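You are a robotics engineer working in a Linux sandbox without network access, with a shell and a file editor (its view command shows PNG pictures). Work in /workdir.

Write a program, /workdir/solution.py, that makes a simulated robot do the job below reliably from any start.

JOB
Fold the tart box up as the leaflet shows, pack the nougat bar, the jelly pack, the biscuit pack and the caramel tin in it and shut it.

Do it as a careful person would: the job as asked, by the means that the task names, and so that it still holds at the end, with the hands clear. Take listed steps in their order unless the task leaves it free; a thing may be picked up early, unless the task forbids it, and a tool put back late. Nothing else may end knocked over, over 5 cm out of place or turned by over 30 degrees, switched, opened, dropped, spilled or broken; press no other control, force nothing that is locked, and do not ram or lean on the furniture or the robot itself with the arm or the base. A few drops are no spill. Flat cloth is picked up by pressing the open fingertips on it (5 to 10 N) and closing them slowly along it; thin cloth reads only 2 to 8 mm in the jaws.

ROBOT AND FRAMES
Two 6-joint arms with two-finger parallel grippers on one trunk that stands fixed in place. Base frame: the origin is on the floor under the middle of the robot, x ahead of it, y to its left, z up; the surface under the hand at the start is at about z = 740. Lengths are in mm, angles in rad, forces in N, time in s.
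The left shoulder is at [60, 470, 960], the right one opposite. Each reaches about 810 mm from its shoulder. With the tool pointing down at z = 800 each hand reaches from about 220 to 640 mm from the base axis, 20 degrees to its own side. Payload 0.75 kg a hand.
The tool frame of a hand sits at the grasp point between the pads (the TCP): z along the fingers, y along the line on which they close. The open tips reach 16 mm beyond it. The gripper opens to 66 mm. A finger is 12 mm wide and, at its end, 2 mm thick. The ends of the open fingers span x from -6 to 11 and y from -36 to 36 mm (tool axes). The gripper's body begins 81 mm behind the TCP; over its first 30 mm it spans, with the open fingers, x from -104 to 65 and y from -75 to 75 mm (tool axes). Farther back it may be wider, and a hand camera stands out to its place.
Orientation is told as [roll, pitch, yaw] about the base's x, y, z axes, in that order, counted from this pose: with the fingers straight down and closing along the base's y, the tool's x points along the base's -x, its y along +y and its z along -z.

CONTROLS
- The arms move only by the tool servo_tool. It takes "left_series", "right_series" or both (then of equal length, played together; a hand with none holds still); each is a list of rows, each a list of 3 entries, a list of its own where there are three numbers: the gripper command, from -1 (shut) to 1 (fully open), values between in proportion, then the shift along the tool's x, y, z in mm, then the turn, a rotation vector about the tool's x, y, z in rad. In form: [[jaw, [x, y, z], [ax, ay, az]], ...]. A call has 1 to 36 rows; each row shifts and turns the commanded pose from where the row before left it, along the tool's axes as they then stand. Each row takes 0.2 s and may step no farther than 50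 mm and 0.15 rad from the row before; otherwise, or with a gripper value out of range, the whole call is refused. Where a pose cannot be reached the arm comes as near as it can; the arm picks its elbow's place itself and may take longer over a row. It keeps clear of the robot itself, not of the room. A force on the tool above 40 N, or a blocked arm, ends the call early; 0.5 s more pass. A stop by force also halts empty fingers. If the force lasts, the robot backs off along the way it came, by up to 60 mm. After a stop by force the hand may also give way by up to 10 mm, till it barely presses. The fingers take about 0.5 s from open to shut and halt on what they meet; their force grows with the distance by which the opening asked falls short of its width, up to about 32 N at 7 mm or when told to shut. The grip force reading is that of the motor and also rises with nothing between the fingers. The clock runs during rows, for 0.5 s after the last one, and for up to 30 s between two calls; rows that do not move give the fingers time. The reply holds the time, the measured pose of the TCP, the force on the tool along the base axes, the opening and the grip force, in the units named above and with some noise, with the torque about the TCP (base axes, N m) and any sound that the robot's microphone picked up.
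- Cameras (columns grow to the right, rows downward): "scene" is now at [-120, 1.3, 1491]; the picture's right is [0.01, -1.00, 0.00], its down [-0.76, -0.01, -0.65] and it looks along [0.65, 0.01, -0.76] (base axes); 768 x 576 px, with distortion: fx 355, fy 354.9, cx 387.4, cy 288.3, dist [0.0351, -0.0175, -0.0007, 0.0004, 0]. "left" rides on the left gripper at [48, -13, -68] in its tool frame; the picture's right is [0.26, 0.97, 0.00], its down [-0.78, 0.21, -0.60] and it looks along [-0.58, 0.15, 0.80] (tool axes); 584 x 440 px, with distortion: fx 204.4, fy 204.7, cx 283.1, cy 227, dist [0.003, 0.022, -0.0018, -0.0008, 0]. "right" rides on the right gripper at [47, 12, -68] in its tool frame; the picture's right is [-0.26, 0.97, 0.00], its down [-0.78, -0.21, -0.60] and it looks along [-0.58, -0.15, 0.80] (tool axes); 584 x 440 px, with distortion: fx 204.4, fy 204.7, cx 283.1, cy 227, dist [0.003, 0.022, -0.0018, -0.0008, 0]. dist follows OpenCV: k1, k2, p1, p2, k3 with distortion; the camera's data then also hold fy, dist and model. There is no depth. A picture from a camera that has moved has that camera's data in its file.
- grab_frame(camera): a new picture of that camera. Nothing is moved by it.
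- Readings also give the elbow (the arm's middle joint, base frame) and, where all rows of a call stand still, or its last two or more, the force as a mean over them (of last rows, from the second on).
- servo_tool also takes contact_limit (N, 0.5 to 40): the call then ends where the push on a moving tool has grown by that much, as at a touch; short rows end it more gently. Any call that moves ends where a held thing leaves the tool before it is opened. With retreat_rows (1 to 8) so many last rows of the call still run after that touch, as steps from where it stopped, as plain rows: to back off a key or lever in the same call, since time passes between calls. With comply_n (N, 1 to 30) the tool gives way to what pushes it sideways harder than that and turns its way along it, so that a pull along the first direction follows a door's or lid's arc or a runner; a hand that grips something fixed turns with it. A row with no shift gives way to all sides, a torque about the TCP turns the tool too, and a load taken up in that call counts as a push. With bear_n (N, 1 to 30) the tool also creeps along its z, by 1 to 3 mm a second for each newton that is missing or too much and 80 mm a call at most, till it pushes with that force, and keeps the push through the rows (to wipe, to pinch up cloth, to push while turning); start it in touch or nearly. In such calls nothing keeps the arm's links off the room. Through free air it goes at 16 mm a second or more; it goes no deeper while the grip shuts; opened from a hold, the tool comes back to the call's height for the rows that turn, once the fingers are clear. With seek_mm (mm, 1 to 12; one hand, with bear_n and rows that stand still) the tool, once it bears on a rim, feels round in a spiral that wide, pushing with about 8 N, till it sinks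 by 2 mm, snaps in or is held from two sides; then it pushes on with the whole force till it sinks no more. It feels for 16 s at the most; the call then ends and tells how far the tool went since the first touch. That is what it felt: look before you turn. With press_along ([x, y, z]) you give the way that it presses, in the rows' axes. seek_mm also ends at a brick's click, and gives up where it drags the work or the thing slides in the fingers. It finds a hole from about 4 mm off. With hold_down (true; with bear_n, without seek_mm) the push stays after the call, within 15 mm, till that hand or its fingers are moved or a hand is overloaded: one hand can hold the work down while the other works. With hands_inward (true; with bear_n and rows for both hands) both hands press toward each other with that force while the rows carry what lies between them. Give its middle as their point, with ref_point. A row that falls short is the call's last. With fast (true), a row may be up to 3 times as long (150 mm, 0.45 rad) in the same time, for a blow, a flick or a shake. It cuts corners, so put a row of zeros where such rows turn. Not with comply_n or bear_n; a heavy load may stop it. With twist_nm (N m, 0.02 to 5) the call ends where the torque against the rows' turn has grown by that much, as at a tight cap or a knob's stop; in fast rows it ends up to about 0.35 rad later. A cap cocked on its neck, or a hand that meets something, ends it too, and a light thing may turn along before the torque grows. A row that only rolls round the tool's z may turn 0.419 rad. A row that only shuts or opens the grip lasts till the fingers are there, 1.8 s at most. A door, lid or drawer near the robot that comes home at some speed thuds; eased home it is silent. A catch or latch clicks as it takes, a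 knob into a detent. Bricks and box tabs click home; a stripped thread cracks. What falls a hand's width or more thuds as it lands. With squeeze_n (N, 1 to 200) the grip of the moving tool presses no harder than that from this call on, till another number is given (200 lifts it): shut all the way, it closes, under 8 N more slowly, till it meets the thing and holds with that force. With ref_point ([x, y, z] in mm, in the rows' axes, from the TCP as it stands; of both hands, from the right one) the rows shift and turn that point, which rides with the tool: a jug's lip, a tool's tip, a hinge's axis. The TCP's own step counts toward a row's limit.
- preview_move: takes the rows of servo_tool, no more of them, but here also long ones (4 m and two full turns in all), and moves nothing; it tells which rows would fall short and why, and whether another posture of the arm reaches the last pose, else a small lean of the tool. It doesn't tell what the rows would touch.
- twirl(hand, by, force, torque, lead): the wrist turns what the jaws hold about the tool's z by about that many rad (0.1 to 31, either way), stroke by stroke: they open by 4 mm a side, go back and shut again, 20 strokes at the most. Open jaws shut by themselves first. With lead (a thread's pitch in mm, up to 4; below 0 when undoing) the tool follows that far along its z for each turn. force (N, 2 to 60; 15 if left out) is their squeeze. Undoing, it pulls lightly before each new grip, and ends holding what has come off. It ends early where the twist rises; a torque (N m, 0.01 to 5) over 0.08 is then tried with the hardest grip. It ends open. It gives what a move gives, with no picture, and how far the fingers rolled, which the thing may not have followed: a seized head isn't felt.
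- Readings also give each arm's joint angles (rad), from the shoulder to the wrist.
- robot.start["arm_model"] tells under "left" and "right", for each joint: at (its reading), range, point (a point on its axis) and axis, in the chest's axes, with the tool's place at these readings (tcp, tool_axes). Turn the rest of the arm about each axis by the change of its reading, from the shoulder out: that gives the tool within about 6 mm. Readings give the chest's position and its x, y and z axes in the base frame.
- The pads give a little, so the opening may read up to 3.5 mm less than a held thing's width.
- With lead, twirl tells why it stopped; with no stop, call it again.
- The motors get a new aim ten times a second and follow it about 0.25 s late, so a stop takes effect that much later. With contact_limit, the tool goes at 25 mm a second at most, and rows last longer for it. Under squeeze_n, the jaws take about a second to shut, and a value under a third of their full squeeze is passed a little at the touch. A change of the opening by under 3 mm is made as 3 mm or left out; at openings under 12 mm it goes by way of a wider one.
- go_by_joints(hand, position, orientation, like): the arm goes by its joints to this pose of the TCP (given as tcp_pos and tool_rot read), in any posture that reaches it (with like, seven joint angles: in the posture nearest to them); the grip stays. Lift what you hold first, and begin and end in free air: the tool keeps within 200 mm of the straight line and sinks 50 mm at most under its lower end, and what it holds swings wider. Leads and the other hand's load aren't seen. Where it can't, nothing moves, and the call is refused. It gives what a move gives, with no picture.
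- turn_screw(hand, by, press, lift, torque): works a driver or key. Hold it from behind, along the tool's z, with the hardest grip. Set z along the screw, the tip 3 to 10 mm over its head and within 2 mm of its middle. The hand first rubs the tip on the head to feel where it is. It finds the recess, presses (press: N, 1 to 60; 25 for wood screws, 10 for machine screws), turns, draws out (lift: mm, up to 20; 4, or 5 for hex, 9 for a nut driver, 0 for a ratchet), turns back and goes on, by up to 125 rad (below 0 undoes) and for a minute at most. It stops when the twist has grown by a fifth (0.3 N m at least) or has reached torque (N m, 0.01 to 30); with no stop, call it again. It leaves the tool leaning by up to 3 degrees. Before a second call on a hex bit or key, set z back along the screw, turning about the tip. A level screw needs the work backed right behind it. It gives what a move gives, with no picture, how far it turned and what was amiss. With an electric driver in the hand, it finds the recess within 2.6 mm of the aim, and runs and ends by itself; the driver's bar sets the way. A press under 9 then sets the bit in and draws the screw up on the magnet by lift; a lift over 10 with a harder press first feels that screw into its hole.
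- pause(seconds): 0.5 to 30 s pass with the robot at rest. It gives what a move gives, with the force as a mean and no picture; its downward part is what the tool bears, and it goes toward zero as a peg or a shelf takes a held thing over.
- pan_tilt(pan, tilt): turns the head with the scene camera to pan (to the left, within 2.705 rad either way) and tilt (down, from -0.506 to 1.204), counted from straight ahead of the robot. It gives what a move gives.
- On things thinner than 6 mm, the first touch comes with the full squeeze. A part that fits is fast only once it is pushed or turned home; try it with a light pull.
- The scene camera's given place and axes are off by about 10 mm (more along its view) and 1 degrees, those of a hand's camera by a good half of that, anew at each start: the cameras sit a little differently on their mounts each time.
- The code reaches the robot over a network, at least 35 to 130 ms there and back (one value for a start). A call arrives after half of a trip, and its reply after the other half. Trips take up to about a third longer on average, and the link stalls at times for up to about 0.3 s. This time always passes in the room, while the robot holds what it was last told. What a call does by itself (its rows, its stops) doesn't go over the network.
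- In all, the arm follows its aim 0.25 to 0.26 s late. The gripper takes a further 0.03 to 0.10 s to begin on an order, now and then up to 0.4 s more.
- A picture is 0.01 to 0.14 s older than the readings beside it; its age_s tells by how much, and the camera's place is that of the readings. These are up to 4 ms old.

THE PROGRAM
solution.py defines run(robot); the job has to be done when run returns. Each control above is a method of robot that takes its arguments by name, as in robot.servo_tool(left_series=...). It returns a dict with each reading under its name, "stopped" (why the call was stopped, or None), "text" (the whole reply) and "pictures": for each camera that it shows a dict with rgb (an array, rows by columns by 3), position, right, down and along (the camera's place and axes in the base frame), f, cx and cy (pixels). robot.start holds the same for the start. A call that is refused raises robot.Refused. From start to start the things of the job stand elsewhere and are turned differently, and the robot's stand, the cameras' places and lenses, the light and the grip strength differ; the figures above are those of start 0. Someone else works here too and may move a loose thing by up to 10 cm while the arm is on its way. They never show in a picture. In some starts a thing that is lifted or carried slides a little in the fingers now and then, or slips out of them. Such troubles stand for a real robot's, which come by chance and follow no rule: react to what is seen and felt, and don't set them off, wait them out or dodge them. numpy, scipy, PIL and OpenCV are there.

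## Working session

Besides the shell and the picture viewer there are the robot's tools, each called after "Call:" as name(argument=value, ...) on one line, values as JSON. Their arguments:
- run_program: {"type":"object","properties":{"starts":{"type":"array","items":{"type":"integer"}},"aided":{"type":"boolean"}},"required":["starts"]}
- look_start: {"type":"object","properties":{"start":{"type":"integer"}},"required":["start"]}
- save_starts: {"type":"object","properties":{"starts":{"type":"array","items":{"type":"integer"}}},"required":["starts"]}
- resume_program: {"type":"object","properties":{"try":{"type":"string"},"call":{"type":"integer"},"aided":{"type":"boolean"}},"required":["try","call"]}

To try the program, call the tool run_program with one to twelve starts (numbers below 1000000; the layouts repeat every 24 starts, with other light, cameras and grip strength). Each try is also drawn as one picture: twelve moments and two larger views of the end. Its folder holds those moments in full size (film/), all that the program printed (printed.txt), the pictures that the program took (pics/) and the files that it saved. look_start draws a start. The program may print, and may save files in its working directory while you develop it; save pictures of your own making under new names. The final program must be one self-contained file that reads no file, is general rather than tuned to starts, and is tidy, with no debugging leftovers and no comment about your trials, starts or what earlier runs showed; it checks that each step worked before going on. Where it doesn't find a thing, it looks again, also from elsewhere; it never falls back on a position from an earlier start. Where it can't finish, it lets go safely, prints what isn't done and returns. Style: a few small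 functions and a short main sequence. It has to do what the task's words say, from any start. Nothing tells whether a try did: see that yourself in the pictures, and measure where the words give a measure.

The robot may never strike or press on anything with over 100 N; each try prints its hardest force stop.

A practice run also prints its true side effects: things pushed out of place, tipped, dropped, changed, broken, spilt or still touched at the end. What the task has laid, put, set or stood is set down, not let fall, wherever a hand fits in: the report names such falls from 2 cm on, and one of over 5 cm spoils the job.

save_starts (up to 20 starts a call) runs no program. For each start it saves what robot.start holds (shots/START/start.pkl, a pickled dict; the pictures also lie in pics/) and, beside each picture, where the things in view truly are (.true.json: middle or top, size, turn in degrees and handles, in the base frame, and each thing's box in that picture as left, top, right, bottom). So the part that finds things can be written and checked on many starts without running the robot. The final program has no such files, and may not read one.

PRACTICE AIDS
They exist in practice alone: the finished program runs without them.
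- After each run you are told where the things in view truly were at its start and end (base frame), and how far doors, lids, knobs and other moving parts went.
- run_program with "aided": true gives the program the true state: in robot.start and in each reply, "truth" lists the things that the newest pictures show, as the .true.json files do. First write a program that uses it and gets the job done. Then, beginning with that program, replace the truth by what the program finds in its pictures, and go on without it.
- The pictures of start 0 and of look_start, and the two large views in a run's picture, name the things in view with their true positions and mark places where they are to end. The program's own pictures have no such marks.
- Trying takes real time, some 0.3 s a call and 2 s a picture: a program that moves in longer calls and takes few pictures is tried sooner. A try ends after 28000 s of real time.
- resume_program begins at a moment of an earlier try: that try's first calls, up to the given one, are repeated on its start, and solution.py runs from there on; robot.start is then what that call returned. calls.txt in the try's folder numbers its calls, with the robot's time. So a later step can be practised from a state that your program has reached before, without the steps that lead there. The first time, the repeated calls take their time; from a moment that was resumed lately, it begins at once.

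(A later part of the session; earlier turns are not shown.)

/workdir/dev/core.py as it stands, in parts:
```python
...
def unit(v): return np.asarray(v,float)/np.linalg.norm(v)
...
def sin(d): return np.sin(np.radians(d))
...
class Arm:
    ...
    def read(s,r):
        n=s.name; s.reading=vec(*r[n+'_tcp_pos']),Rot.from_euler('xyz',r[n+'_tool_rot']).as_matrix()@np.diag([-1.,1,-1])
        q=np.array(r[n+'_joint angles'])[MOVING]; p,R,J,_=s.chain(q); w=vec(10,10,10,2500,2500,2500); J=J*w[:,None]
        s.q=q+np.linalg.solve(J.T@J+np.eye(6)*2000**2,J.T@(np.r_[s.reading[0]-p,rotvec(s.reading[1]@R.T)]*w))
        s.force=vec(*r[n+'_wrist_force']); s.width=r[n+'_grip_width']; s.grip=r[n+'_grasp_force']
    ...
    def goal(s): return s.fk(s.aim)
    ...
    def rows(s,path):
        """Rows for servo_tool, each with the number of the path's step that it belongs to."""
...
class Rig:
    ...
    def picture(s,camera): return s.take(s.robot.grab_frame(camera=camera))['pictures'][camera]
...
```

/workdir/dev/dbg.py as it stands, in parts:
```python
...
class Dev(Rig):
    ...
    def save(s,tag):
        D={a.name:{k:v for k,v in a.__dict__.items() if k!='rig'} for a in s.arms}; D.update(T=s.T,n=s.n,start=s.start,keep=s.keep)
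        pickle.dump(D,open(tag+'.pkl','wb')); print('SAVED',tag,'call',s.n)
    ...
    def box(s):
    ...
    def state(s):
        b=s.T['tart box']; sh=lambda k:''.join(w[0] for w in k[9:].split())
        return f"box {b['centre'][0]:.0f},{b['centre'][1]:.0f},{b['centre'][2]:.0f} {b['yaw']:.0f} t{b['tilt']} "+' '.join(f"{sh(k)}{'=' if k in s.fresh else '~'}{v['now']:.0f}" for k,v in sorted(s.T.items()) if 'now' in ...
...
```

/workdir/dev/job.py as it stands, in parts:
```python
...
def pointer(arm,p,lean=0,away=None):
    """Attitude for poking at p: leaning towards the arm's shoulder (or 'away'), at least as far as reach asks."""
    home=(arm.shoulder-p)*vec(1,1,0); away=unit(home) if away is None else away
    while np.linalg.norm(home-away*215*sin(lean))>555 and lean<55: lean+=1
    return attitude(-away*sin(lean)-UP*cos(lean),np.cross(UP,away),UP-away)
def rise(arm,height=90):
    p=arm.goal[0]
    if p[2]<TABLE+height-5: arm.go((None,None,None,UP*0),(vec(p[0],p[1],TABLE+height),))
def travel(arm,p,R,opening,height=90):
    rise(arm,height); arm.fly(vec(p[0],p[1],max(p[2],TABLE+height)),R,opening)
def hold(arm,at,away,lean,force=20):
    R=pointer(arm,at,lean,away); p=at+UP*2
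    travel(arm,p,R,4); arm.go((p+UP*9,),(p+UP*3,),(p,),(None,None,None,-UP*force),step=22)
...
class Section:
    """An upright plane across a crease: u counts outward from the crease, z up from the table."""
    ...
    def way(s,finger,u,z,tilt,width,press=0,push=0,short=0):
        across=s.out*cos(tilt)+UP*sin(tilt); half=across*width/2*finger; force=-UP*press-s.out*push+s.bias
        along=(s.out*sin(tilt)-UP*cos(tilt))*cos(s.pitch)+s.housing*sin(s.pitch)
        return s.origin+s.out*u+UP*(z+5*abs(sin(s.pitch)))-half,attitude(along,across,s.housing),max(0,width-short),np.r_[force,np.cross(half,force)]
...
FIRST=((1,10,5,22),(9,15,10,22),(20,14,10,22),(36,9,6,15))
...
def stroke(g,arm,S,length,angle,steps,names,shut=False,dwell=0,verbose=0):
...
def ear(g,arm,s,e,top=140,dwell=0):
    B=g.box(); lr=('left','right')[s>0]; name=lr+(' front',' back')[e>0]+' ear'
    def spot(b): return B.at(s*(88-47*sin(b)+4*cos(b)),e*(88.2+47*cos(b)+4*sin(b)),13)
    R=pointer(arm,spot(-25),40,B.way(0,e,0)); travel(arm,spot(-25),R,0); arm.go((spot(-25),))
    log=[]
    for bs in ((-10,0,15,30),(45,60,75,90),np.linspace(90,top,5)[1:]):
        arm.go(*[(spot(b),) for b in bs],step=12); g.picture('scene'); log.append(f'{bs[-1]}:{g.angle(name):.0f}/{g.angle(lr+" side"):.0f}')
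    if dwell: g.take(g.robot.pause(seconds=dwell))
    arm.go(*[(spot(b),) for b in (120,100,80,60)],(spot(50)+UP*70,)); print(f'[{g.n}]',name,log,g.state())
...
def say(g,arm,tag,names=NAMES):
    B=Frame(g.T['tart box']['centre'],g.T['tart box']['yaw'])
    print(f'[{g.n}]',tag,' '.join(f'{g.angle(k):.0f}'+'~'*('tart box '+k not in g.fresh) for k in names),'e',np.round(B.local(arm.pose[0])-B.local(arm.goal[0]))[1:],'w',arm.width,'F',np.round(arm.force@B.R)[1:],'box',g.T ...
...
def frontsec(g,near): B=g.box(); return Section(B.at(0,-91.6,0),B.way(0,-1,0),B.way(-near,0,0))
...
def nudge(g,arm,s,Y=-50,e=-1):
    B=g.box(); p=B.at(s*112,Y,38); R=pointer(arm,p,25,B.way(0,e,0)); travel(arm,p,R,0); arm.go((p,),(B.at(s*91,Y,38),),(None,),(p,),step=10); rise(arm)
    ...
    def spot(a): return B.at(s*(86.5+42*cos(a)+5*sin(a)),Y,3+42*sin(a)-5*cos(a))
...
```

Call:
resume_program(try="050_start21", call=57, aided=true)

```text
start 21: the program ran to its end; ended at 227 s after 30 calls; force stops 0; side effects: tart box lid is still touched; picture: runs/060_start21/film.png
truly, at the start (base frame, mm): tart box middle [459.0, 6.0, 741.0], turned -170.0 degrees; nougat bar middle [436.0, 375.0, 749.0], turned -77.0 degrees; tart box inside top [459.0, 4.0, 743.0], turned -170.0 degrees; jelly pack middle [598.0, 345.0, 749.0], turned -168.0 degrees; biscuit pack middle [491.0, -494.0, 749.0], turned -168.0 degrees; caramel tin middle [323.0, -387.0, 749.0], turned 152.0 degrees; tart box right back ear middle [368.0, -128.0, 741.0], turned to 0.0 degrees (shut 90.0, open 0.0); tart box right front ear middle [328.0, 102.0, 741.0], turned to -0.0 degrees (shut 90.0, open 0.0); tart box right side middle [348.0, -13.0, 741.0], turned to 0.0 degrees (shut 90.0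, open 0.0); tart box wall top middle [434.0, 150.0, 741.0], turned to -0.0 degrees (shut 90.0, open 0.0); tart box inner wall middle [429.0, 178.0, 741.0], turned to 0.0 degrees (shut 90.0, open 0.0); tart box front wall middle [439.0, 121.0, 741.0], turned to -0.0 degrees (shut 90.0, open 0.0); tart box right lid wing middle [398.0, -241.0, 741.0], turned to 0.0 degrees (shut 90.0, open 0.0); tart box back wall middle [479.0, -110.0, 741.0], turned to -0.0 degrees (shut 90.0, open 0.0); tart box lid middle [498.0, -220.0, 741.0], turned to 0.0 degrees (shut 90.0, open 0.0); tart box left front ear middle [549.0, 141.0, 741.0], turned to -0.0 degrees (shut 90.0, open 0.0)
truly, at the end (base frame, mm): tart box middle [433.0, 67.0, 742.0], turned -175.0 degrees; nougat bar middle [436.0, 375.0, 749.0], turned -77.0 degrees; tart box inside top [433.0, 65.0, 743.0], turned -175.0 degrees; jelly pack middle [598.0, 345.0, 749.0], turned -168.0 degrees; biscuit pack middle [491.0, -494.0, 749.0], turned -168.0 degrees; caramel tin middle [323.0, -387.0, 749.0], turned 152.0 degrees; tart box lid middle [452.0, -162.0, 741.0], turned to 0.0 degrees (shut 90.0, open 0.0); tart box back wall middle [443.0, -50.0, 741.0], turned to -0.0 degrees (shut 90.0, open 0.0); tart box right back ear middle [347.0, -56.0, 767.0], turned to -20.1 degrees (shut 90.0, open 0.0); tart box right lid wing middle [351.0, -174.0, 742.0], turned to 0.1 degrees (shut 90.0, open 0.0); tart box left lid wing middle [554.0, -156.0, 742.0], turned to 0.2 degrees (shut 90.0, open 0.0); tart box left back ear middle [545.0, -33.0, 769.0], turned to -43.4 degrees (shut 90.0, open 0.0); tart box lid flap middle [462.0, -269.0, 742.0], turned to 0.0 degrees (shut 90.0, open 0.0); tart box left side middle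 [516.0, 74.0, 767.0], turned to 96.7 degrees (shut 90.0, open 0.0); tart box right side middle [347.0, 59.0, 767.0], turned to 90.1 degrees (shut 90.0, open 0.0); tart box inner wall middle [418.0, 241.0, 742.0], turned to -0.0 degrees (shut 90.0, open 0.0)
truly, parts that move: tart box right back ear turns from 90 (shut) to 0 (open) degrees: 0 at the start, -42.1 to 0 on the way, -20.1 at the end; tart box right front ear turns from 90 (shut) to 0 (open) degrees: -0 at the start, -41.7 to -0 on the way, -19.8 at the end; tart box right side turns from 90 (shut) to 0 (open) degrees: 0 at the start, 0 to 151.6 on the way, 90.1 at the end; tart box wall top turns from 90 (shut) to 0 (open) degrees: -0 at the start, -0 to -0 on the way, 0 at the end; tart box inner wall turns from 90 (shut) to 0 (open) degrees: 0 at the start, 0 to 0 on the way, -0 at the end; tart box front wall turns from 90 (shut) to 0 (open) degrees: -0 at the start, -0 to 0.2 on the way, 0.1 at the end; tart box right lid wing turns from 90 (shut) to 0 (open) degrees: 0 at the start, 0 to 0.1 on the way, 0.1 at the end; tart box back wall turns from 90 (shut) to 0 (open) degrees: -0 at the start, -0 to -0 on the way, -0 at the end
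  !! 57 ['taken']
right side 5N:136.0 e[1.2 3.2 0.2] F[ 8. -5.  6.] 10N:139.5 e[1.4 3.  0.2] F[10. -3.  8.] 15N:143.2 e[1.5 2.6 0.4] F[11.  0. 13.] 20N:146.9 e[0.7 2.3 0.7] F[15.  0. 16.] 151.6
left side 5N:136.2 e[1.2 0.7 2.4] F[-15.   7.  -0.] 10N:141.7 e[1.  1.3 0.5] F[-9.  1. 12.] 15N:146.4 e[ 1.8  1.2 -0. ] F[-16.   5.  14.] 20N:149.8 e[3.  1.  0.4] F[-18.   7.  18.] 162.4
box 433,67,742 -175 t0 lbe=-43 lfe~-43 ls=97 rbe=-20 rfe~-20 rs=90
SAVED pressed call 87
```

```bash
cd /workdir; python3 - <<'EOF'
s=open('dev/job.py').read()
s=s.replace("R=pointer(arm,spot(-25),40,B.way(0,e,0)); travel(arm,spot(-25),R,0); arm.go((spot(-25),))","R=pointer(arm,spot(-25),40,B.way(0,e,0)); travel(arm,spot(-70),R,0); arm.go((spot(-70),),(spot(-50),),(spot(-30),))")
s+='''def front(g,arm,near):
    S=frontsec(g,near)
    p,R,_,_=S.way(1,120,2,-42,0); travel(arm,p,R,0); arm.go((p+UP*10,),(p,),S.way(1,102,2,-42,0),step=15); say(g,arm,'under')
    for part in ((8,16,24,32),(42,52,62,72)):
        arm.go(*[S.way(-1,100*cos(a)+2,3+100*sin(a),-42+a*.17,0) for a in part],step=10); say(g,arm,f'up {part[-1]}')
    for u,z in ((10,99),(-8,93),(-20,85),(-27,75),(-31,65),(-33,56)):
        arm.go(S.way(-1,u,z,-30,0,3),step=6); say(g,arm,f'over {u,z}')
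    arm.go(*[S.way(-1,-33,56,-30+30*min(1,w/20),w,5) for w in np.linspace(0,56,11)[1:]]); say(g,arm,'open')
    arm.go(S.way(-1,-33,54,-15,56,5))
    for u,z,t,back in ((-33,51,-12,8),(-31,42,-5,6),(-26,34,0,5),(-19,28,0,4),(-10,24,0,3)):
        arm.go(S.way(-1,u,z,t,(back-u)/cos(t),3),step=4,angle=4); say(g,arm,f'down {u,z}')
    arm.go(S.way(-1,-10,24,0,13,short=13),(None,),(None,)); say(g,arm,'pinch')
    g.save('pinched'); arm.go(S.way(-1,-25,24,0,45),(None,),(None,)); rise(arm); say(g,arm,'off')
'''
open('dev/job.py','w').write(s)
EOF
cat > solution.py <<'EOF'
import sys; sys.path.insert(0,'/workdir/dev')
from job import *
def run(robot):
    g=Dev(robot,resume=('060','pressed')); F,H=g.left,g.right; B=g.box()
    ear(g,F,-1,-1,138,8); ear(g,F,1,-1,138,8)
    stroke(g,F,Section(B.at(0,-142.5,0),B.way(0,-1,0),B.way(-1,0,0)),57.2,0,FIRST,['wall top','inner wall'])
    hold(F,B.at(0,-20,3),B.way(0,-1,0),35,15)
    ear(g,H,-1,1,140,8); ear(g,H,1,1,140,8); rise(F); F.fly(B.at(0,-175,90),F.goal[1]); g.picture('scene'); B=g.box()
    hold(H,B.at(0,35,3),B.way(0,1,0),38,22); nudge(g,F,-1); nudge(g,F,1); g.picture('scene'); print(g.state()); g.save('ears')
    front(g,F,1); g.picture('scene'); print(g.state())
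EOF
```

```text
(no output)
```

Call:
resume_program(try="060_start21", call=87, aided=true)

```text
start 21: the program crashed; ended at 304 s after 35 calls; force stops 0; side effects: tart box is still touched; picture: runs/061_start21/film.png
truly, at the start (base frame, mm): tart box middle [459.0, 6.0, 741.0], turned -170.0 degrees; nougat bar middle [436.0, 375.0, 749.0], turned -77.0 degrees; tart box inside top [459.0, 4.0, 743.0], turned -170.0 degrees; jelly pack middle [598.0, 345.0, 749.0], turned -168.0 degrees; biscuit pack middle [491.0, -494.0, 749.0], turned -168.0 degrees; caramel tin middle [323.0, -387.0, 749.0], turned 152.0 degrees; tart box right back ear middle [368.0, -128.0, 741.0], turned to 0.0 degrees (shut 90.0, open 0.0); tart box right front ear middle [328.0, 102.0, 741.0], turned to -0.0 degrees (shut 90.0, open 0.0); tart box right side middle [348.0, -13.0, 741.0], turned to 0.0 degrees (shut 90.0, open 0.0); tart box wall top middle [434.0, 150.0, 741.0], turned to -0.0 degrees (shut 90.0, open 0.0); tart box inner wall middle [429.0, 178.0, 741.0], turned to 0.0 degrees (shut 90.0, open 0.0); tart box front wall middle [439.0, 121.0, 741.0], turned to -0.0 degrees (shut 90.0, open 0.0); tart box right lid wing middle [398.0, -241.0, 741.0], turned to 0.0 degrees (shut 90.0, open 0.0); tart box back wall middle [479.0, -110.0, 741.0], turned to -0.0 degrees (shut 90.0, open 0.0); tart box lid middle [498.0, -220.0, 741.0], turned to 0.0 degrees (shut 90.0, open 0.0); tart box left front ear middle [549.0, 141.0, 741.0], turned to -0.0 degrees (shut 90.0, open 0.0)
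truly, at the end (base frame, mm): tart box middle [433.0, 67.0, 741.0], turned -175.0 degrees; nougat bar middle [436.0, 375.0, 749.0], turned -77.0 degrees; tart box inside top [433.0, 65.0, 743.0], turned -175.0 degrees; jelly pack middle [598.0, 345.0, 749.0], turned -168.0 degrees; biscuit pack middle [491.0, -494.0, 749.0], turned -168.0 degrees; caramel tin middle [323.0, -387.0, 749.0], turned 152.0 degrees; tart box left back ear middle [549.0, -33.0, 766.0], turned to -43.4 degrees (shut 90.0, open 0.0); tart box left front ear middle [484.0, 161.0, 769.0], turned to 86.7 degrees (shut 90.0, open 0.0); tart box right front ear middle [365.0, 152.0, 770.0], turned to 84.2 degrees (shut 90.0, open 0.0); tart box left side middle [520.0, 74.0, 767.0], turned to 86.7 degrees (shut 90.0, open 0.0); tart box right side middle [344.0, 59.0, 767.0], turned to 83.5 degrees (shut 90.0, open 0.0); tart box front wall middle [423.0, 183.0, 742.0], turned to 0.0 degrees (shut 90.0, open 0.0); tart box wall top middle [420.0, 212.0, 742.0], turned to 0.3 degrees (shut 90.0, open 0.0); tart box back wall middle [443.0, -50.0, 741.0], turned to 0.0 degrees (shut 90.0, open 0.0); tart box inner wall middle [418.0, 240.0, 745.0], turned to 8.2 degrees (shut 90.0, open 0.0); tart box left lid wing middle [554.0, -156.0, 742.0], turned to 0.2 degrees (shut 90.0, open 0.0)
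truly, parts that move: tart box right back ear turns from 90 (shut) to 0 (open) degrees: 0 at the start, -42.1 to 0 on the way, -20.1 at the end; tart box right front ear turns from 90 (shut) to 0 (open) degrees: -0 at the start, -41.7 to 142.3 on the way, 84.2 at the end; tart box right side turns from 90 (shut) to 0 (open) degrees: 0 at the start, 0 to 151.6 on the way, 83.5 at the end; tart box wall top turns from 90 (shut) to 0 (open) degrees: -0 at the start, -0 to 0.8 on the way, 0.3 at the end; tart box inner wall turns from 90 (shut) to 0 (open) degrees: 0 at the start, 0 to 28.8 on the way, 8.2 at the end; tart box front wall turns from 90 (shut) to 0 (open) degrees: -0 at the start, -1.3 to 0.2 on the way, 0 at the end; tart box right lid wing turns from 90 (shut) to 0 (open) degrees: 0 at the start, 0 to 0.1 on the way, 0.1 at the end; tart box back wall turns from 90 (shut) to 0 (open) degrees: -0 at the start, -0 to 0.3 on the way, 0 at the end
  !! 87 ['taken']
[97] left front ear ['30:34/97', '90:97/92', '138.0:146/88'] box 433,67,742 -175 t0 lbe=-43 lfe=87 ls~87 rbe=-20 rfe~-20 rs~90
[108] right front ear ['30:33/90', '90:96/90', '138.0:142/84'] box 433,67,742 -175 t0 lbe=-43 lfe=87 ls~87 rbe=-20 rfe=84 rs~84
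[117] p0 0 w56 g9 d-0 | 1:1+2 w56 g8 d0 b-0 | 9:1+7 w55 g16 d0 b-0 | 20:1+13 w55 g15 d0 b-0 | 36:1+29 w54 g6 d1 b-0 -> 1+8
Traceback (most recent call last):
  File "solution.py", line 8, in run
    ear(g,H,-1,1,140,8); ear(g,H,1,1,140,8); rise(F); F.fly(B.at(0,-175,90),F.goal[1]); g.picture('scene'); B=g.box()
    ~~~^^^^^^^^^^^^^^^^
  File "/workdir/dev/job.py", line 76, in ear
    R=pointer(arm,spot(-25),40,B.way(0,e,0)); travel(arm,spot(-70),R,0); arm.go((spot(-70),),(spot(-50),),(spot(-30),))
                                                                         ~~~~~~^^^^^^^^^^^^^^^^^^^^^^^^^^^^^^^^^^^^^^^^
  File "/workdir/dev/core.py", line 102, in go
    def go(s,*ways,step=30,angle=6,**options): return s.rig.play({s:s.line(ways,step,angle)},**options)
                                                                    ~~~~~~^^^^^^^^^^^^^^^^^
  File "/workdir/dev/core.py", line 76, in line
    if miss>3: raise Failed(f'the {s.name} hand cannot reach {np.round(p+(P-p)*t)} {np.round(q,2)}')
               ^^^^^^^^^^^^^^^^^^^^^^^^^^^^^^^^^^^^^^^^^^^^^^^^^^^^^^^^^^^^^^^^^^^^^^^^^^^^^^^^^^^^^
core.Failed: the right hand cannot reach [574. -22. 804.] [ 0.5  1.2  0.6  1.   1.1 -1.6]
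```

```bash
cd /workdir; sed -i 's/R=pointer(arm,spot(-25),40,B.way(0,e,0)); travel(arm,spot(-70)/R=pointer(arm,spot(-60),40,B.way(0,e,0)); travel(arm,spot(-70)/' dev/job.py
```

```text
(no output)
```

Call:
resume_program(try="060_start21", call=87, aided=true)

```text
start 21: the program crashed; ended at 304 s after 35 calls; force stops 0; side effects: tart box is still touched; picture: runs/062_start21/film.png
truly, at the start (base frame, mm): tart box middle [459.0, 6.0, 741.0], turned -170.0 degrees; nougat bar middle [436.0, 375.0, 749.0], turned -77.0 degrees; tart box inside top [459.0, 4.0, 743.0], turned -170.0 degrees; jelly pack middle [598.0, 345.0, 749.0], turned -168.0 degrees; biscuit pack middle [491.0, -494.0, 749.0], turned -168.0 degrees; caramel tin middle [323.0, -387.0, 749.0], turned 152.0 degrees; tart box right back ear middle [368.0, -128.0, 741.0], turned to 0.0 degrees (shut 90.0, open 0.0); tart box right front ear middle [328.0, 102.0, 741.0], turned to -0.0 degrees (shut 90.0, open 0.0); tart box right side middle [348.0, -13.0, 741.0], turned to 0.0 degrees (shut 90.0, open 0.0); tart box wall top middle [434.0, 150.0, 741.0], turned to -0.0 degrees (shut 90.0, open 0.0); tart box inner wall middle [429.0, 178.0, 741.0], turned to 0.0 degrees (shut 90.0, open 0.0); tart box front wall middle [439.0, 121.0, 741.0], turned to -0.0 degrees (shut 90.0, open 0.0); tart box right lid wing middle [398.0, -241.0, 741.0], turned to 0.0 degrees (shut 90.0, open 0.0); tart box back wall middle [479.0, -110.0, 741.0], turned to -0.0 degrees (shut 90.0, open 0.0); tart box lid middle [498.0, -220.0, 741.0], turned to 0.0 degrees (shut 90.0, open 0.0); tart box left front ear middle [549.0, 141.0, 741.0], turned to -0.0 degrees (shut 90.0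, open 0.0)
truly, at the end (base frame, mm): tart box middle [433.0, 67.0, 741.0], turned -175.0 degrees; nougat bar middle [436.0, 375.0, 749.0], turned -77.0 degrees; tart box inside top [433.0, 65.0, 743.0], turned -175.0 degrees; jelly pack middle [598.0, 345.0, 749.0], turned -168.0 degrees; biscuit pack middle [491.0, -494.0, 749.0], turned -168.0 degrees; caramel tin middle [323.0, -387.0, 749.0], turned 152.0 degrees; tart box left back ear middle [549.0, -33.0, 766.0], turned to -43.4 degrees (shut 90.0, open 0.0); tart box left front ear middle [484.0, 161.0, 769.0], turned to 86.5 degrees (shut 90.0, open 0.0); tart box right front ear middle [365.0, 152.0, 770.0], turned to 84.1 degrees (shut 90.0, open 0.0); tart box left side middle [520.0, 74.0, 767.0], turned to 86.7 degrees (shut 90.0, open 0.0); tart box right side middle [344.0, 59.0, 767.0], turned to 83.6 degrees (shut 90.0, open 0.0); tart box front wall middle [423.0, 183.0, 742.0], turned to 0.0 degrees (shut 90.0, open 0.0); tart box wall top middle [420.0, 212.0, 742.0], turned to 0.4 degrees (shut 90.0, open 0.0); tart box back wall middle [443.0, -50.0, 741.0], turned to 0.0 degrees (shut 90.0, open 0.0); tart box inner wall middle [418.0, 240.0, 745.0], turned to 7.2 degrees (shut 90.0, open 0.0); tart box left lid wing middle [554.0, -156.0, 742.0], turned to 0.2 degrees (shut 90.0, open 0.0)
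truly, parts that move: tart box right back ear turns from 90 (shut) to 0 (open) degrees: 0 at the start, -20.1 to 0 on the way, -20.1 at the end; tart box right front ear turns from 90 (shut) to 0 (open) degrees: -0 at the start, -19.8 to 142.1 on the way, 84.1 at the end; tart box right side turns from 90 (shut) to 0 (open) degrees: 0 at the start, 0 to 90.1 on the way, 83.6 at the end; tart box wall top turns from 90 (shut) to 0 (open) degrees: -0 at the start, -0 to 14.5 on the way, 0.4 at the end; tart box inner wall turns from 90 (shut) to 0 (open) degrees: 0 at the start, 0 to 27.3 on the way, 7.2 at the end; tart box front wall turns from 90 (shut) to 0 (open) degrees: -0 at the start, -0.3 to 0.1 on the way, 0 at the end; tart box right lid wing turns from 90 (shut) to 0 (open) degrees: 0 at the start, 0 to 0.1 on the way, 0.1 at the end; tart box back wall turns from 90 (shut) to 0 (open) degrees: -0 at the start, -0 to -0 on the way, 0 at the end
  !! 87 ['taken']
[97] left front ear ['30:34/97', '90:98/92', '138.0:146/88'] box 433,67,742 -175 t0 lbe=-43 lfe=86 ls~87 rbe=-20 rfe~-20 rs~90
[108] right front ear ['30:34/90', '90:97/90', '138.0:142/84'] box 433,67,742 -175 t0 lbe=-43 lfe~86 ls~87 rbe=-20 rfe=84 rs~84
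[117] p0 0 w55 g4 d-1 | 1:2+2 w54 g9 d-1 b-0 | 9:6+6 w54 g16 d-1 b0 | 20:11+13 w54 g15 d-1 b0 | 36:14+27 w52 g7 d-1 b0 -> 0+7
Traceback (most recent call last):
  File "solution.py", line 8, in run
    ear(g,H,-1,1,140,8); ear(g,H,1,1,140,8); rise(F); F.fly(B.at(0,-175,90),F.goal[1]); g.picture('scene'); B=g.box()
    ~~~^^^^^^^^^^^^^^^^
  File "/workdir/dev/job.py", line 76, in ear
    R=pointer(arm,spot(-60),40,B.way(0,e,0)); travel(arm,spot(-70),R,0); arm.go((spot(-70),),(spot(-50),),(spot(-30),))
                                                                         ~~~~~~^^^^^^^^^^^^^^^^^^^^^^^^^^^^^^^^^^^^^^^^
  File "/workdir/dev/core.py", line 102, in go
    def go(s,*ways,step=30,angle=6,**options): return s.rig.play({s:s.line(ways,step,angle)},**options)
                                                                    ~~~~~~^^^^^^^^^^^^^^^^^
  File "/workdir/dev/core.py", line 76, in line
    if miss>3: raise Failed(f'the {s.name} hand cannot reach {np.round(p+(P-p)*t)} {np.round(q,2)}')
               ^^^^^^^^^^^^^^^^^^^^^^^^^^^^^^^^^^^^^^^^^^^^^^^^^^^^^^^^^^^^^^^^^^^^^^^^^^^^^^^^^^^^^
core.Failed: the right hand cannot reach [574. -22. 804.] [ 0.5  1.2  0.6  1.   1.1 -1.6]
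```

```bash
cd /workdir; python3 - <<'EOF'
s=open('dev/job.py').read()
s=s.replace("    while np.linalg.norm(home-away*215*sin(lean))>555 and lean<55: lean+=1\n","""    for _ in range(90):
        if np.linalg.norm(home-away*215*sin(lean))<555: break
        if lean<47: lean+=1
        else: away=unit(away+unit(home)*.04)
""")
open('dev/job.py','w').write(s)
open('dev/dry.py','w').write('''import sys,pickle,runpy; sys.path.insert(0,'/workdir/dev')
import core,dbg,builtins,os
class Dummy:
    start={}
    def __getattr__(s,k): return lambda **a:{'text':'','stopped':None,'pictures':{'scene':None,'left':None,'right':None}}
def play(s,paths,**o):
    for a,p in paths.items(): a.rows(p); a.q=a.aim.copy(); a.width=max(a.opening,0); a.grip=5
    s.n+=1
core.Rig.play=play; dbg.Dev.save=lambda s,t:None
r=Dummy()
if len(sys.argv)>1: r.start=pickle.load(open(f'/workdir/shots/{sys.argv[1]}/start.pkl','rb'))
say=builtins.print; builtins.print=lambda *a,**k:None
runpy.run_path('/workdir/solution.py')['run'](r); say('dry run fine')
''')
EOF
python3 dev/dry.py 2>&1 | tail -4
```

```text
dry run fine
```

Call:
resume_program(try="060_start21", call=87, aided=true)

```text
start 21: the program crashed; ended at 397 s after 84 calls; force stops 1, the hardest at 47 N; side effects: tart box is still touched; tart box inner is still touched; picture: runs/063_start21/film.png
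truly, at the start (base frame, mm): tart box middle [459.0, 6.0, 741.0], turned -170.0 degrees; nougat bar middle [436.0, 375.0, 749.0], turned -77.0 degrees; tart box inside top [459.0, 4.0, 743.0], turned -170.0 degrees; jelly pack middle [598.0, 345.0, 749.0], turned -168.0 degrees; biscuit pack middle [491.0, -494.0, 749.0], turned -168.0 degrees; caramel tin middle [323.0, -387.0, 749.0], turned 152.0 degrees; tart box right back ear middle [368.0, -128.0, 741.0], turned to 0.0 degrees (shut 90.0, open 0.0); tart box right front ear middle [328.0, 102.0, 741.0], turned to -0.0 degrees (shut 90.0, open 0.0); tart box right side middle [348.0, -13.0, 741.0], turned to 0.0 degrees (shut 90.0, open 0.0); tart box wall top middle [434.0, 150.0, 741.0], turned to -0.0 degrees (shut 90.0, open 0.0); tart box inner wall middle [429.0, 178.0, 741.0], turned to 0.0 degrees (shut 90.0, open 0.0); tart box front wall middle [439.0, 121.0, 741.0], turned to -0.0 degrees (shut 90.0, open 0.0); tart box right lid wing middle [398.0, -241.0, 741.0], turned to 0.0 degrees (shut 90.0, open 0.0); tart box back wall middle [479.0, -110.0, 741.0], turned to -0.0 degrees (shut 90.0, open 0.0); tart box lid middle [498.0, -220.0, 741.0], turned to 0.0 degrees (shut 90.0, open 0.0); tart box left front ear middle [549.0, 141.0, 741.0], turned to -0.0 degrees (shut 90.0, open 0.0)
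truly, at the end (base frame, mm): tart box middle [434.0, 63.0, 741.0], turned -176.0 degrees; nougat bar middle [437.0, 368.0, 749.0], turned -77.0 degrees; tart box inside top [434.0, 62.0, 743.0], turned -176.0 degrees; jelly pack middle [598.0, 345.0, 749.0], turned -168.0 degrees; biscuit pack middle [491.0, -494.0, 749.0], turned -168.0 degrees; caramel tin middle [323.0, -387.0, 749.0], turned 152.0 degrees; tart box inner wall middle [427.0, 165.0, 787.0], turned to 17.4 degrees (shut 90.0, open 0.0); tart box wall top middle [425.0, 191.0, 776.0], turned to 102.0 degrees (shut 90.0, open 0.0); tart box front wall middle [426.0, 175.0, 758.0], turned to 39.6 degrees (shut 90.0, open 0.0); tart box left front ear middle [485.0, 156.0, 767.0], turned to 89.5 degrees (shut 90.0, open 0.0); tart box right front ear middle [371.0, 148.0, 767.0], turned to 89.3 degrees (shut 90.0, open 0.0); tart box left back ear middle [498.0, -22.0, 767.0], turned to 87.0 degrees (shut 90.0, open 0.0); tart box right back ear middle [383.0, -32.0, 767.0], turned to 83.6 degrees (shut 90.0, open 0.0); tart box back wall middle [442.0, -53.0, 742.0], turned to 0.0 degrees (shut 90.0, open 0.0); tart box right side middle [348.0, 57.0, 767.0], turned to 90.9 degrees (shut 90.0, open 0.0); tart box left side middle [520.0, 70.0, 767.0], turned to 90.9 degrees (shut 90.0, open 0.0)
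truly, parts that move: tart box right back ear turns from 90 (shut) to 0 (open) degrees: 0 at the start, -20.1 to 141.6 on the way, 83.6 at the end; tart box right front ear turns from 90 (shut) to 0 (open) degrees: -0 at the start, -19.8 to 141.7 on the way, 89.3 at the end; tart box right side turns from 90 (shut) to 0 (open) degrees: 0 at the start, 0 to 92 on the way, 90.9 at the end; tart box wall top turns from 90 (shut) to 0 (open) degrees: -0 at the start, -0.3 to 105.8 on the way, 102 at the end; tart box inner wall turns from 90 (shut) to 0 (open) degrees: 0 at the start, 0 to 30.6 on the way, 17.4 at the end; tart box front wall turns from 90 (shut) to 0 (open) degrees: -0 at the start, -1.4 to 90.5 on the way, 39.6 at the end; tart box right lid wing turns from 90 (shut) to 0 (open) degrees: 0 at the start, 0 to 0.1 on the way, 0.1 at the end; tart box back wall turns from 90 (shut) to 0 (open) degrees: -0 at the start, -0 to 0.3 on the way, 0 at the end
2.0, 66.0, 741.0]
[159] up 72 57 9 22 91 88 86~ 86 e [-0. -2.] w 0.0 F [-7.  2.] box [432.0, 66.0, 741.0]
[160] over (10, 99) 71 8 21 91 87 86~ 88 e [-2. -4.] w 0.0 F [-7.  2.] box [432.0, 66.0, 741.0]
[161] over (-8, 93) 84 7 19 91 87 86~ 89 e [-4. -4.] w 0.0 F [-7.  3.] box [432.0, 66.0, 741.0]
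[162] over (-20, 85) 90 12 24 91 87 86~ 90 e [-2. -1.] w 0.0 F [-7.  5.] box [432.0, 66.0, 741.0]
[163] over (-27, 75) 90 28 29 91 87 86~ 90 e [0. 0.] w 0.0 F [-7.  8.] box [432.0, 66.0, 741.0]
[164] over (-31, 65) 90 46 29 91 87 86~ 90 e [1. 1.] w 0.0 F [-6.  7.] box [432.0, 66.0, 741.0]
[165] over (-33, 56) 90 62 29 91 88 86~ 90 e [2. 2.] w 0.0 F [-5.  6.] box [432.0, 66.0, 741.0]
[166] open 39 73 21 91 89 86~ 86 e [-2. -2.] w 56.4 F [ 8. -1.] box [432.0, 66.0, 741.0]
[168] down (-33, 51) 41 103 16 91 91 86~ 96 e [-9.  4.] w 43.4 F [-22.  18.] box [433.0, 65.0, 741.0]
[169] down (-31, 42) 43 105 13 91 91 86~ 102 e [-8.  8.] w 39.5 F [-24.  20.] box [433.0, 65.0, 741.0]
[170] down (-26, 34) 44 106 11 91 91 86~ 105 e [-8. 13.] w 33.8 F [-23.  24.] box [434.0, 64.0, 741.0]
  !! 171 ['stopped in row 2 (left hand): the force on the tool passed its limit at 47 N (the readings are from after the stop); the commanded pose is now the measured one']
Traceback (most recent call last):
  File "solution.py", line 10, in run
    front(g,F,1); g.picture('scene'); print(g.state())
    ~~~~~^^^^^^^
  File "/workdir/dev/job.py", line 141, in front
    arm.go(S.way(-1,u,z,t,(back-u)/cos(t),3),step=4,angle=4); say(g,arm,f'down {u,z}')
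    ~~~~~~^^^^^^^^^^^^^^^^^^^^^^^^^^^^^^^^^^^^^^^^^^^^^^^^^^
  File "/workdir/dev/core.py", line 102, in go
    def go(s,*ways,step=30,angle=6,**options): return s.rig.play({s:s.line(ways,step,angle)},**options)
                                                      ~~~~~~~~~~^^^^^^^^^^^^^^^^^^^^^^^^^^^^^^^^^^^^^^^
  File "/workdir/dev/core.py", line 120, in play
    if 'left the tool' not in reply['text']: raise Failed(reply['stopped'] or 'a pose was out of reach')
                                             ^^^^^^^^^^^^^^^^^^^^^^^^^^^^^^^^^^^^^^^^^^^^^^^^^^^^^^^^^^^
core.Failed: stopped in row 2 (left hand): the force on the tool passed its limit at 47 N (the readings are from after the stop); the commanded pose is now the measured one
```

```bash
cd /workdir; head -12 runs/063_start21/printed.txt | cut -c1-200; python3 - <<'EOF'
s=open('dev/job.py').read()
j=s.rindex('def front(')
s=s[:j]+'''def front(g,arm,near):
    S=frontsec(g,near)
    p,R,_,_=S.way(1,120,2,-36,0); travel(arm,p,R,0); arm.go((p+UP*10,),(p,),S.way(1,102,2,-36,0),step=15); say(g,arm,'under')
    arm.go(*[S.way(-1,98*cos(a)+2,3+98*sin(a),-36+a*.08,0) for a in range(8,73,8)],step=10); say(g,arm,'up')
    arm.go(*[S.way(-1,30,94,-30,w) for w in np.linspace(0,46,5)[1:]]); say(g,arm,'open')
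    for u,z,t,w in ((10,97,-30,46),(-8,93,-30,46),(-20,85,-30,46),(-27,75,-30,46),(-31,65,-28,44),(-33,56,-22,42),(-33,48,-12,39),(-31,41,-5,36),(-26,33,0,31),(-19,27,0,23),(-12,24,0,15)):
        arm.go(S.way(-1,u,z,t,w,4),step=5,angle=4); say(g,arm,f'over {u,z}')
    arm.go(S.way(-1,-10,24,0,13,short=13),(None,),(None,)); say(g,arm,'pinch')
    g.save('pinched'); arm.go(S.way(-1,-25,24,0,45),(None,),(None,)); rise(arm); say(g,arm,'off')
'''
open('dev/job.py','w').write(s)
EOF
cat > solution.py <<'EOF'
import sys; sys.path.insert(0,'/workdir/dev')
from job import *
def run(robot):
    g=Dev(robot,resume=('063','ears')); F,H=g.left,g.right; B=g.box()
    front(g,F,1); g.picture('scene'); print(g.state())
EOF
python3 dev/dry.py 2>&1 | tail -4
```

```text
  !! 87 ['taken']
[97] left front ear ['30:33/97', '90:97/92', '138.0:145/88'] box 433,67,742 -175 t0 lbe=-43 lfe=86 ls~87 rbe=-20 rfe~-20 rs~90
[108] right front ear ['30:33/90', '90:97/90', '138.0:142/84'] box 433,67,742 -175 t0 lbe=-43 lfe~86 ls~87 rbe=-20 rfe=84 rs~84
[117] p0 0 w56 g3 d0 | 1:3+2 w56 g9 d-0 b-0 | 9:6+7 w55 g16 d0 b0 | 20:12+13 w55 g14 d0 b0 | 36:13+31 w53 g8 d0 b0 -> 0+10
[131] left back ear ['30:34/92', '90:93/92', '140.0:146/91'] box 433,67,741 -175 t0 iw=10 lbe=87 lfe~86 ls=91 rbe~-20 rfe=84 rs=84
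[142] right back ear ['30:34/92', '90:94/90', '140.0:141/85'] box 433,67,741 -175 t0 iw=10 lbe=87 lfe~86 ls=91 rbe=84 rfe=84 rs=84
box 432,67,741 -175 t0 iw=10 lbe=87 lfe~86 ls=92 rbe=84 rfe=84 rs=91
SAVED ears call 155
[157] under 0 -0 9 92 91 86~ 84 e [-3.  1.] w 0.0 F [-13.  11.] box [432.0, 66.0, 741.0]
[158] up 32 19 9 22 91 90 86~ 84 e [-0. -1.] w 0.0 F [-3. -7.] box [432.0, 66.0, 741.0]
[159] up 72 57 9 22 91 88 86~ 86 e [-0. -2.] w 0.0 F [-7.  2.] box [432.0, 66.0, 741.0]
[160] over (10, 99) 71 8 21 91 87 86~ 88 e [-2. -4.] w 0.0 F [-7.  2.] box [432.0, 66.0, 741.0]
dry run fine
```

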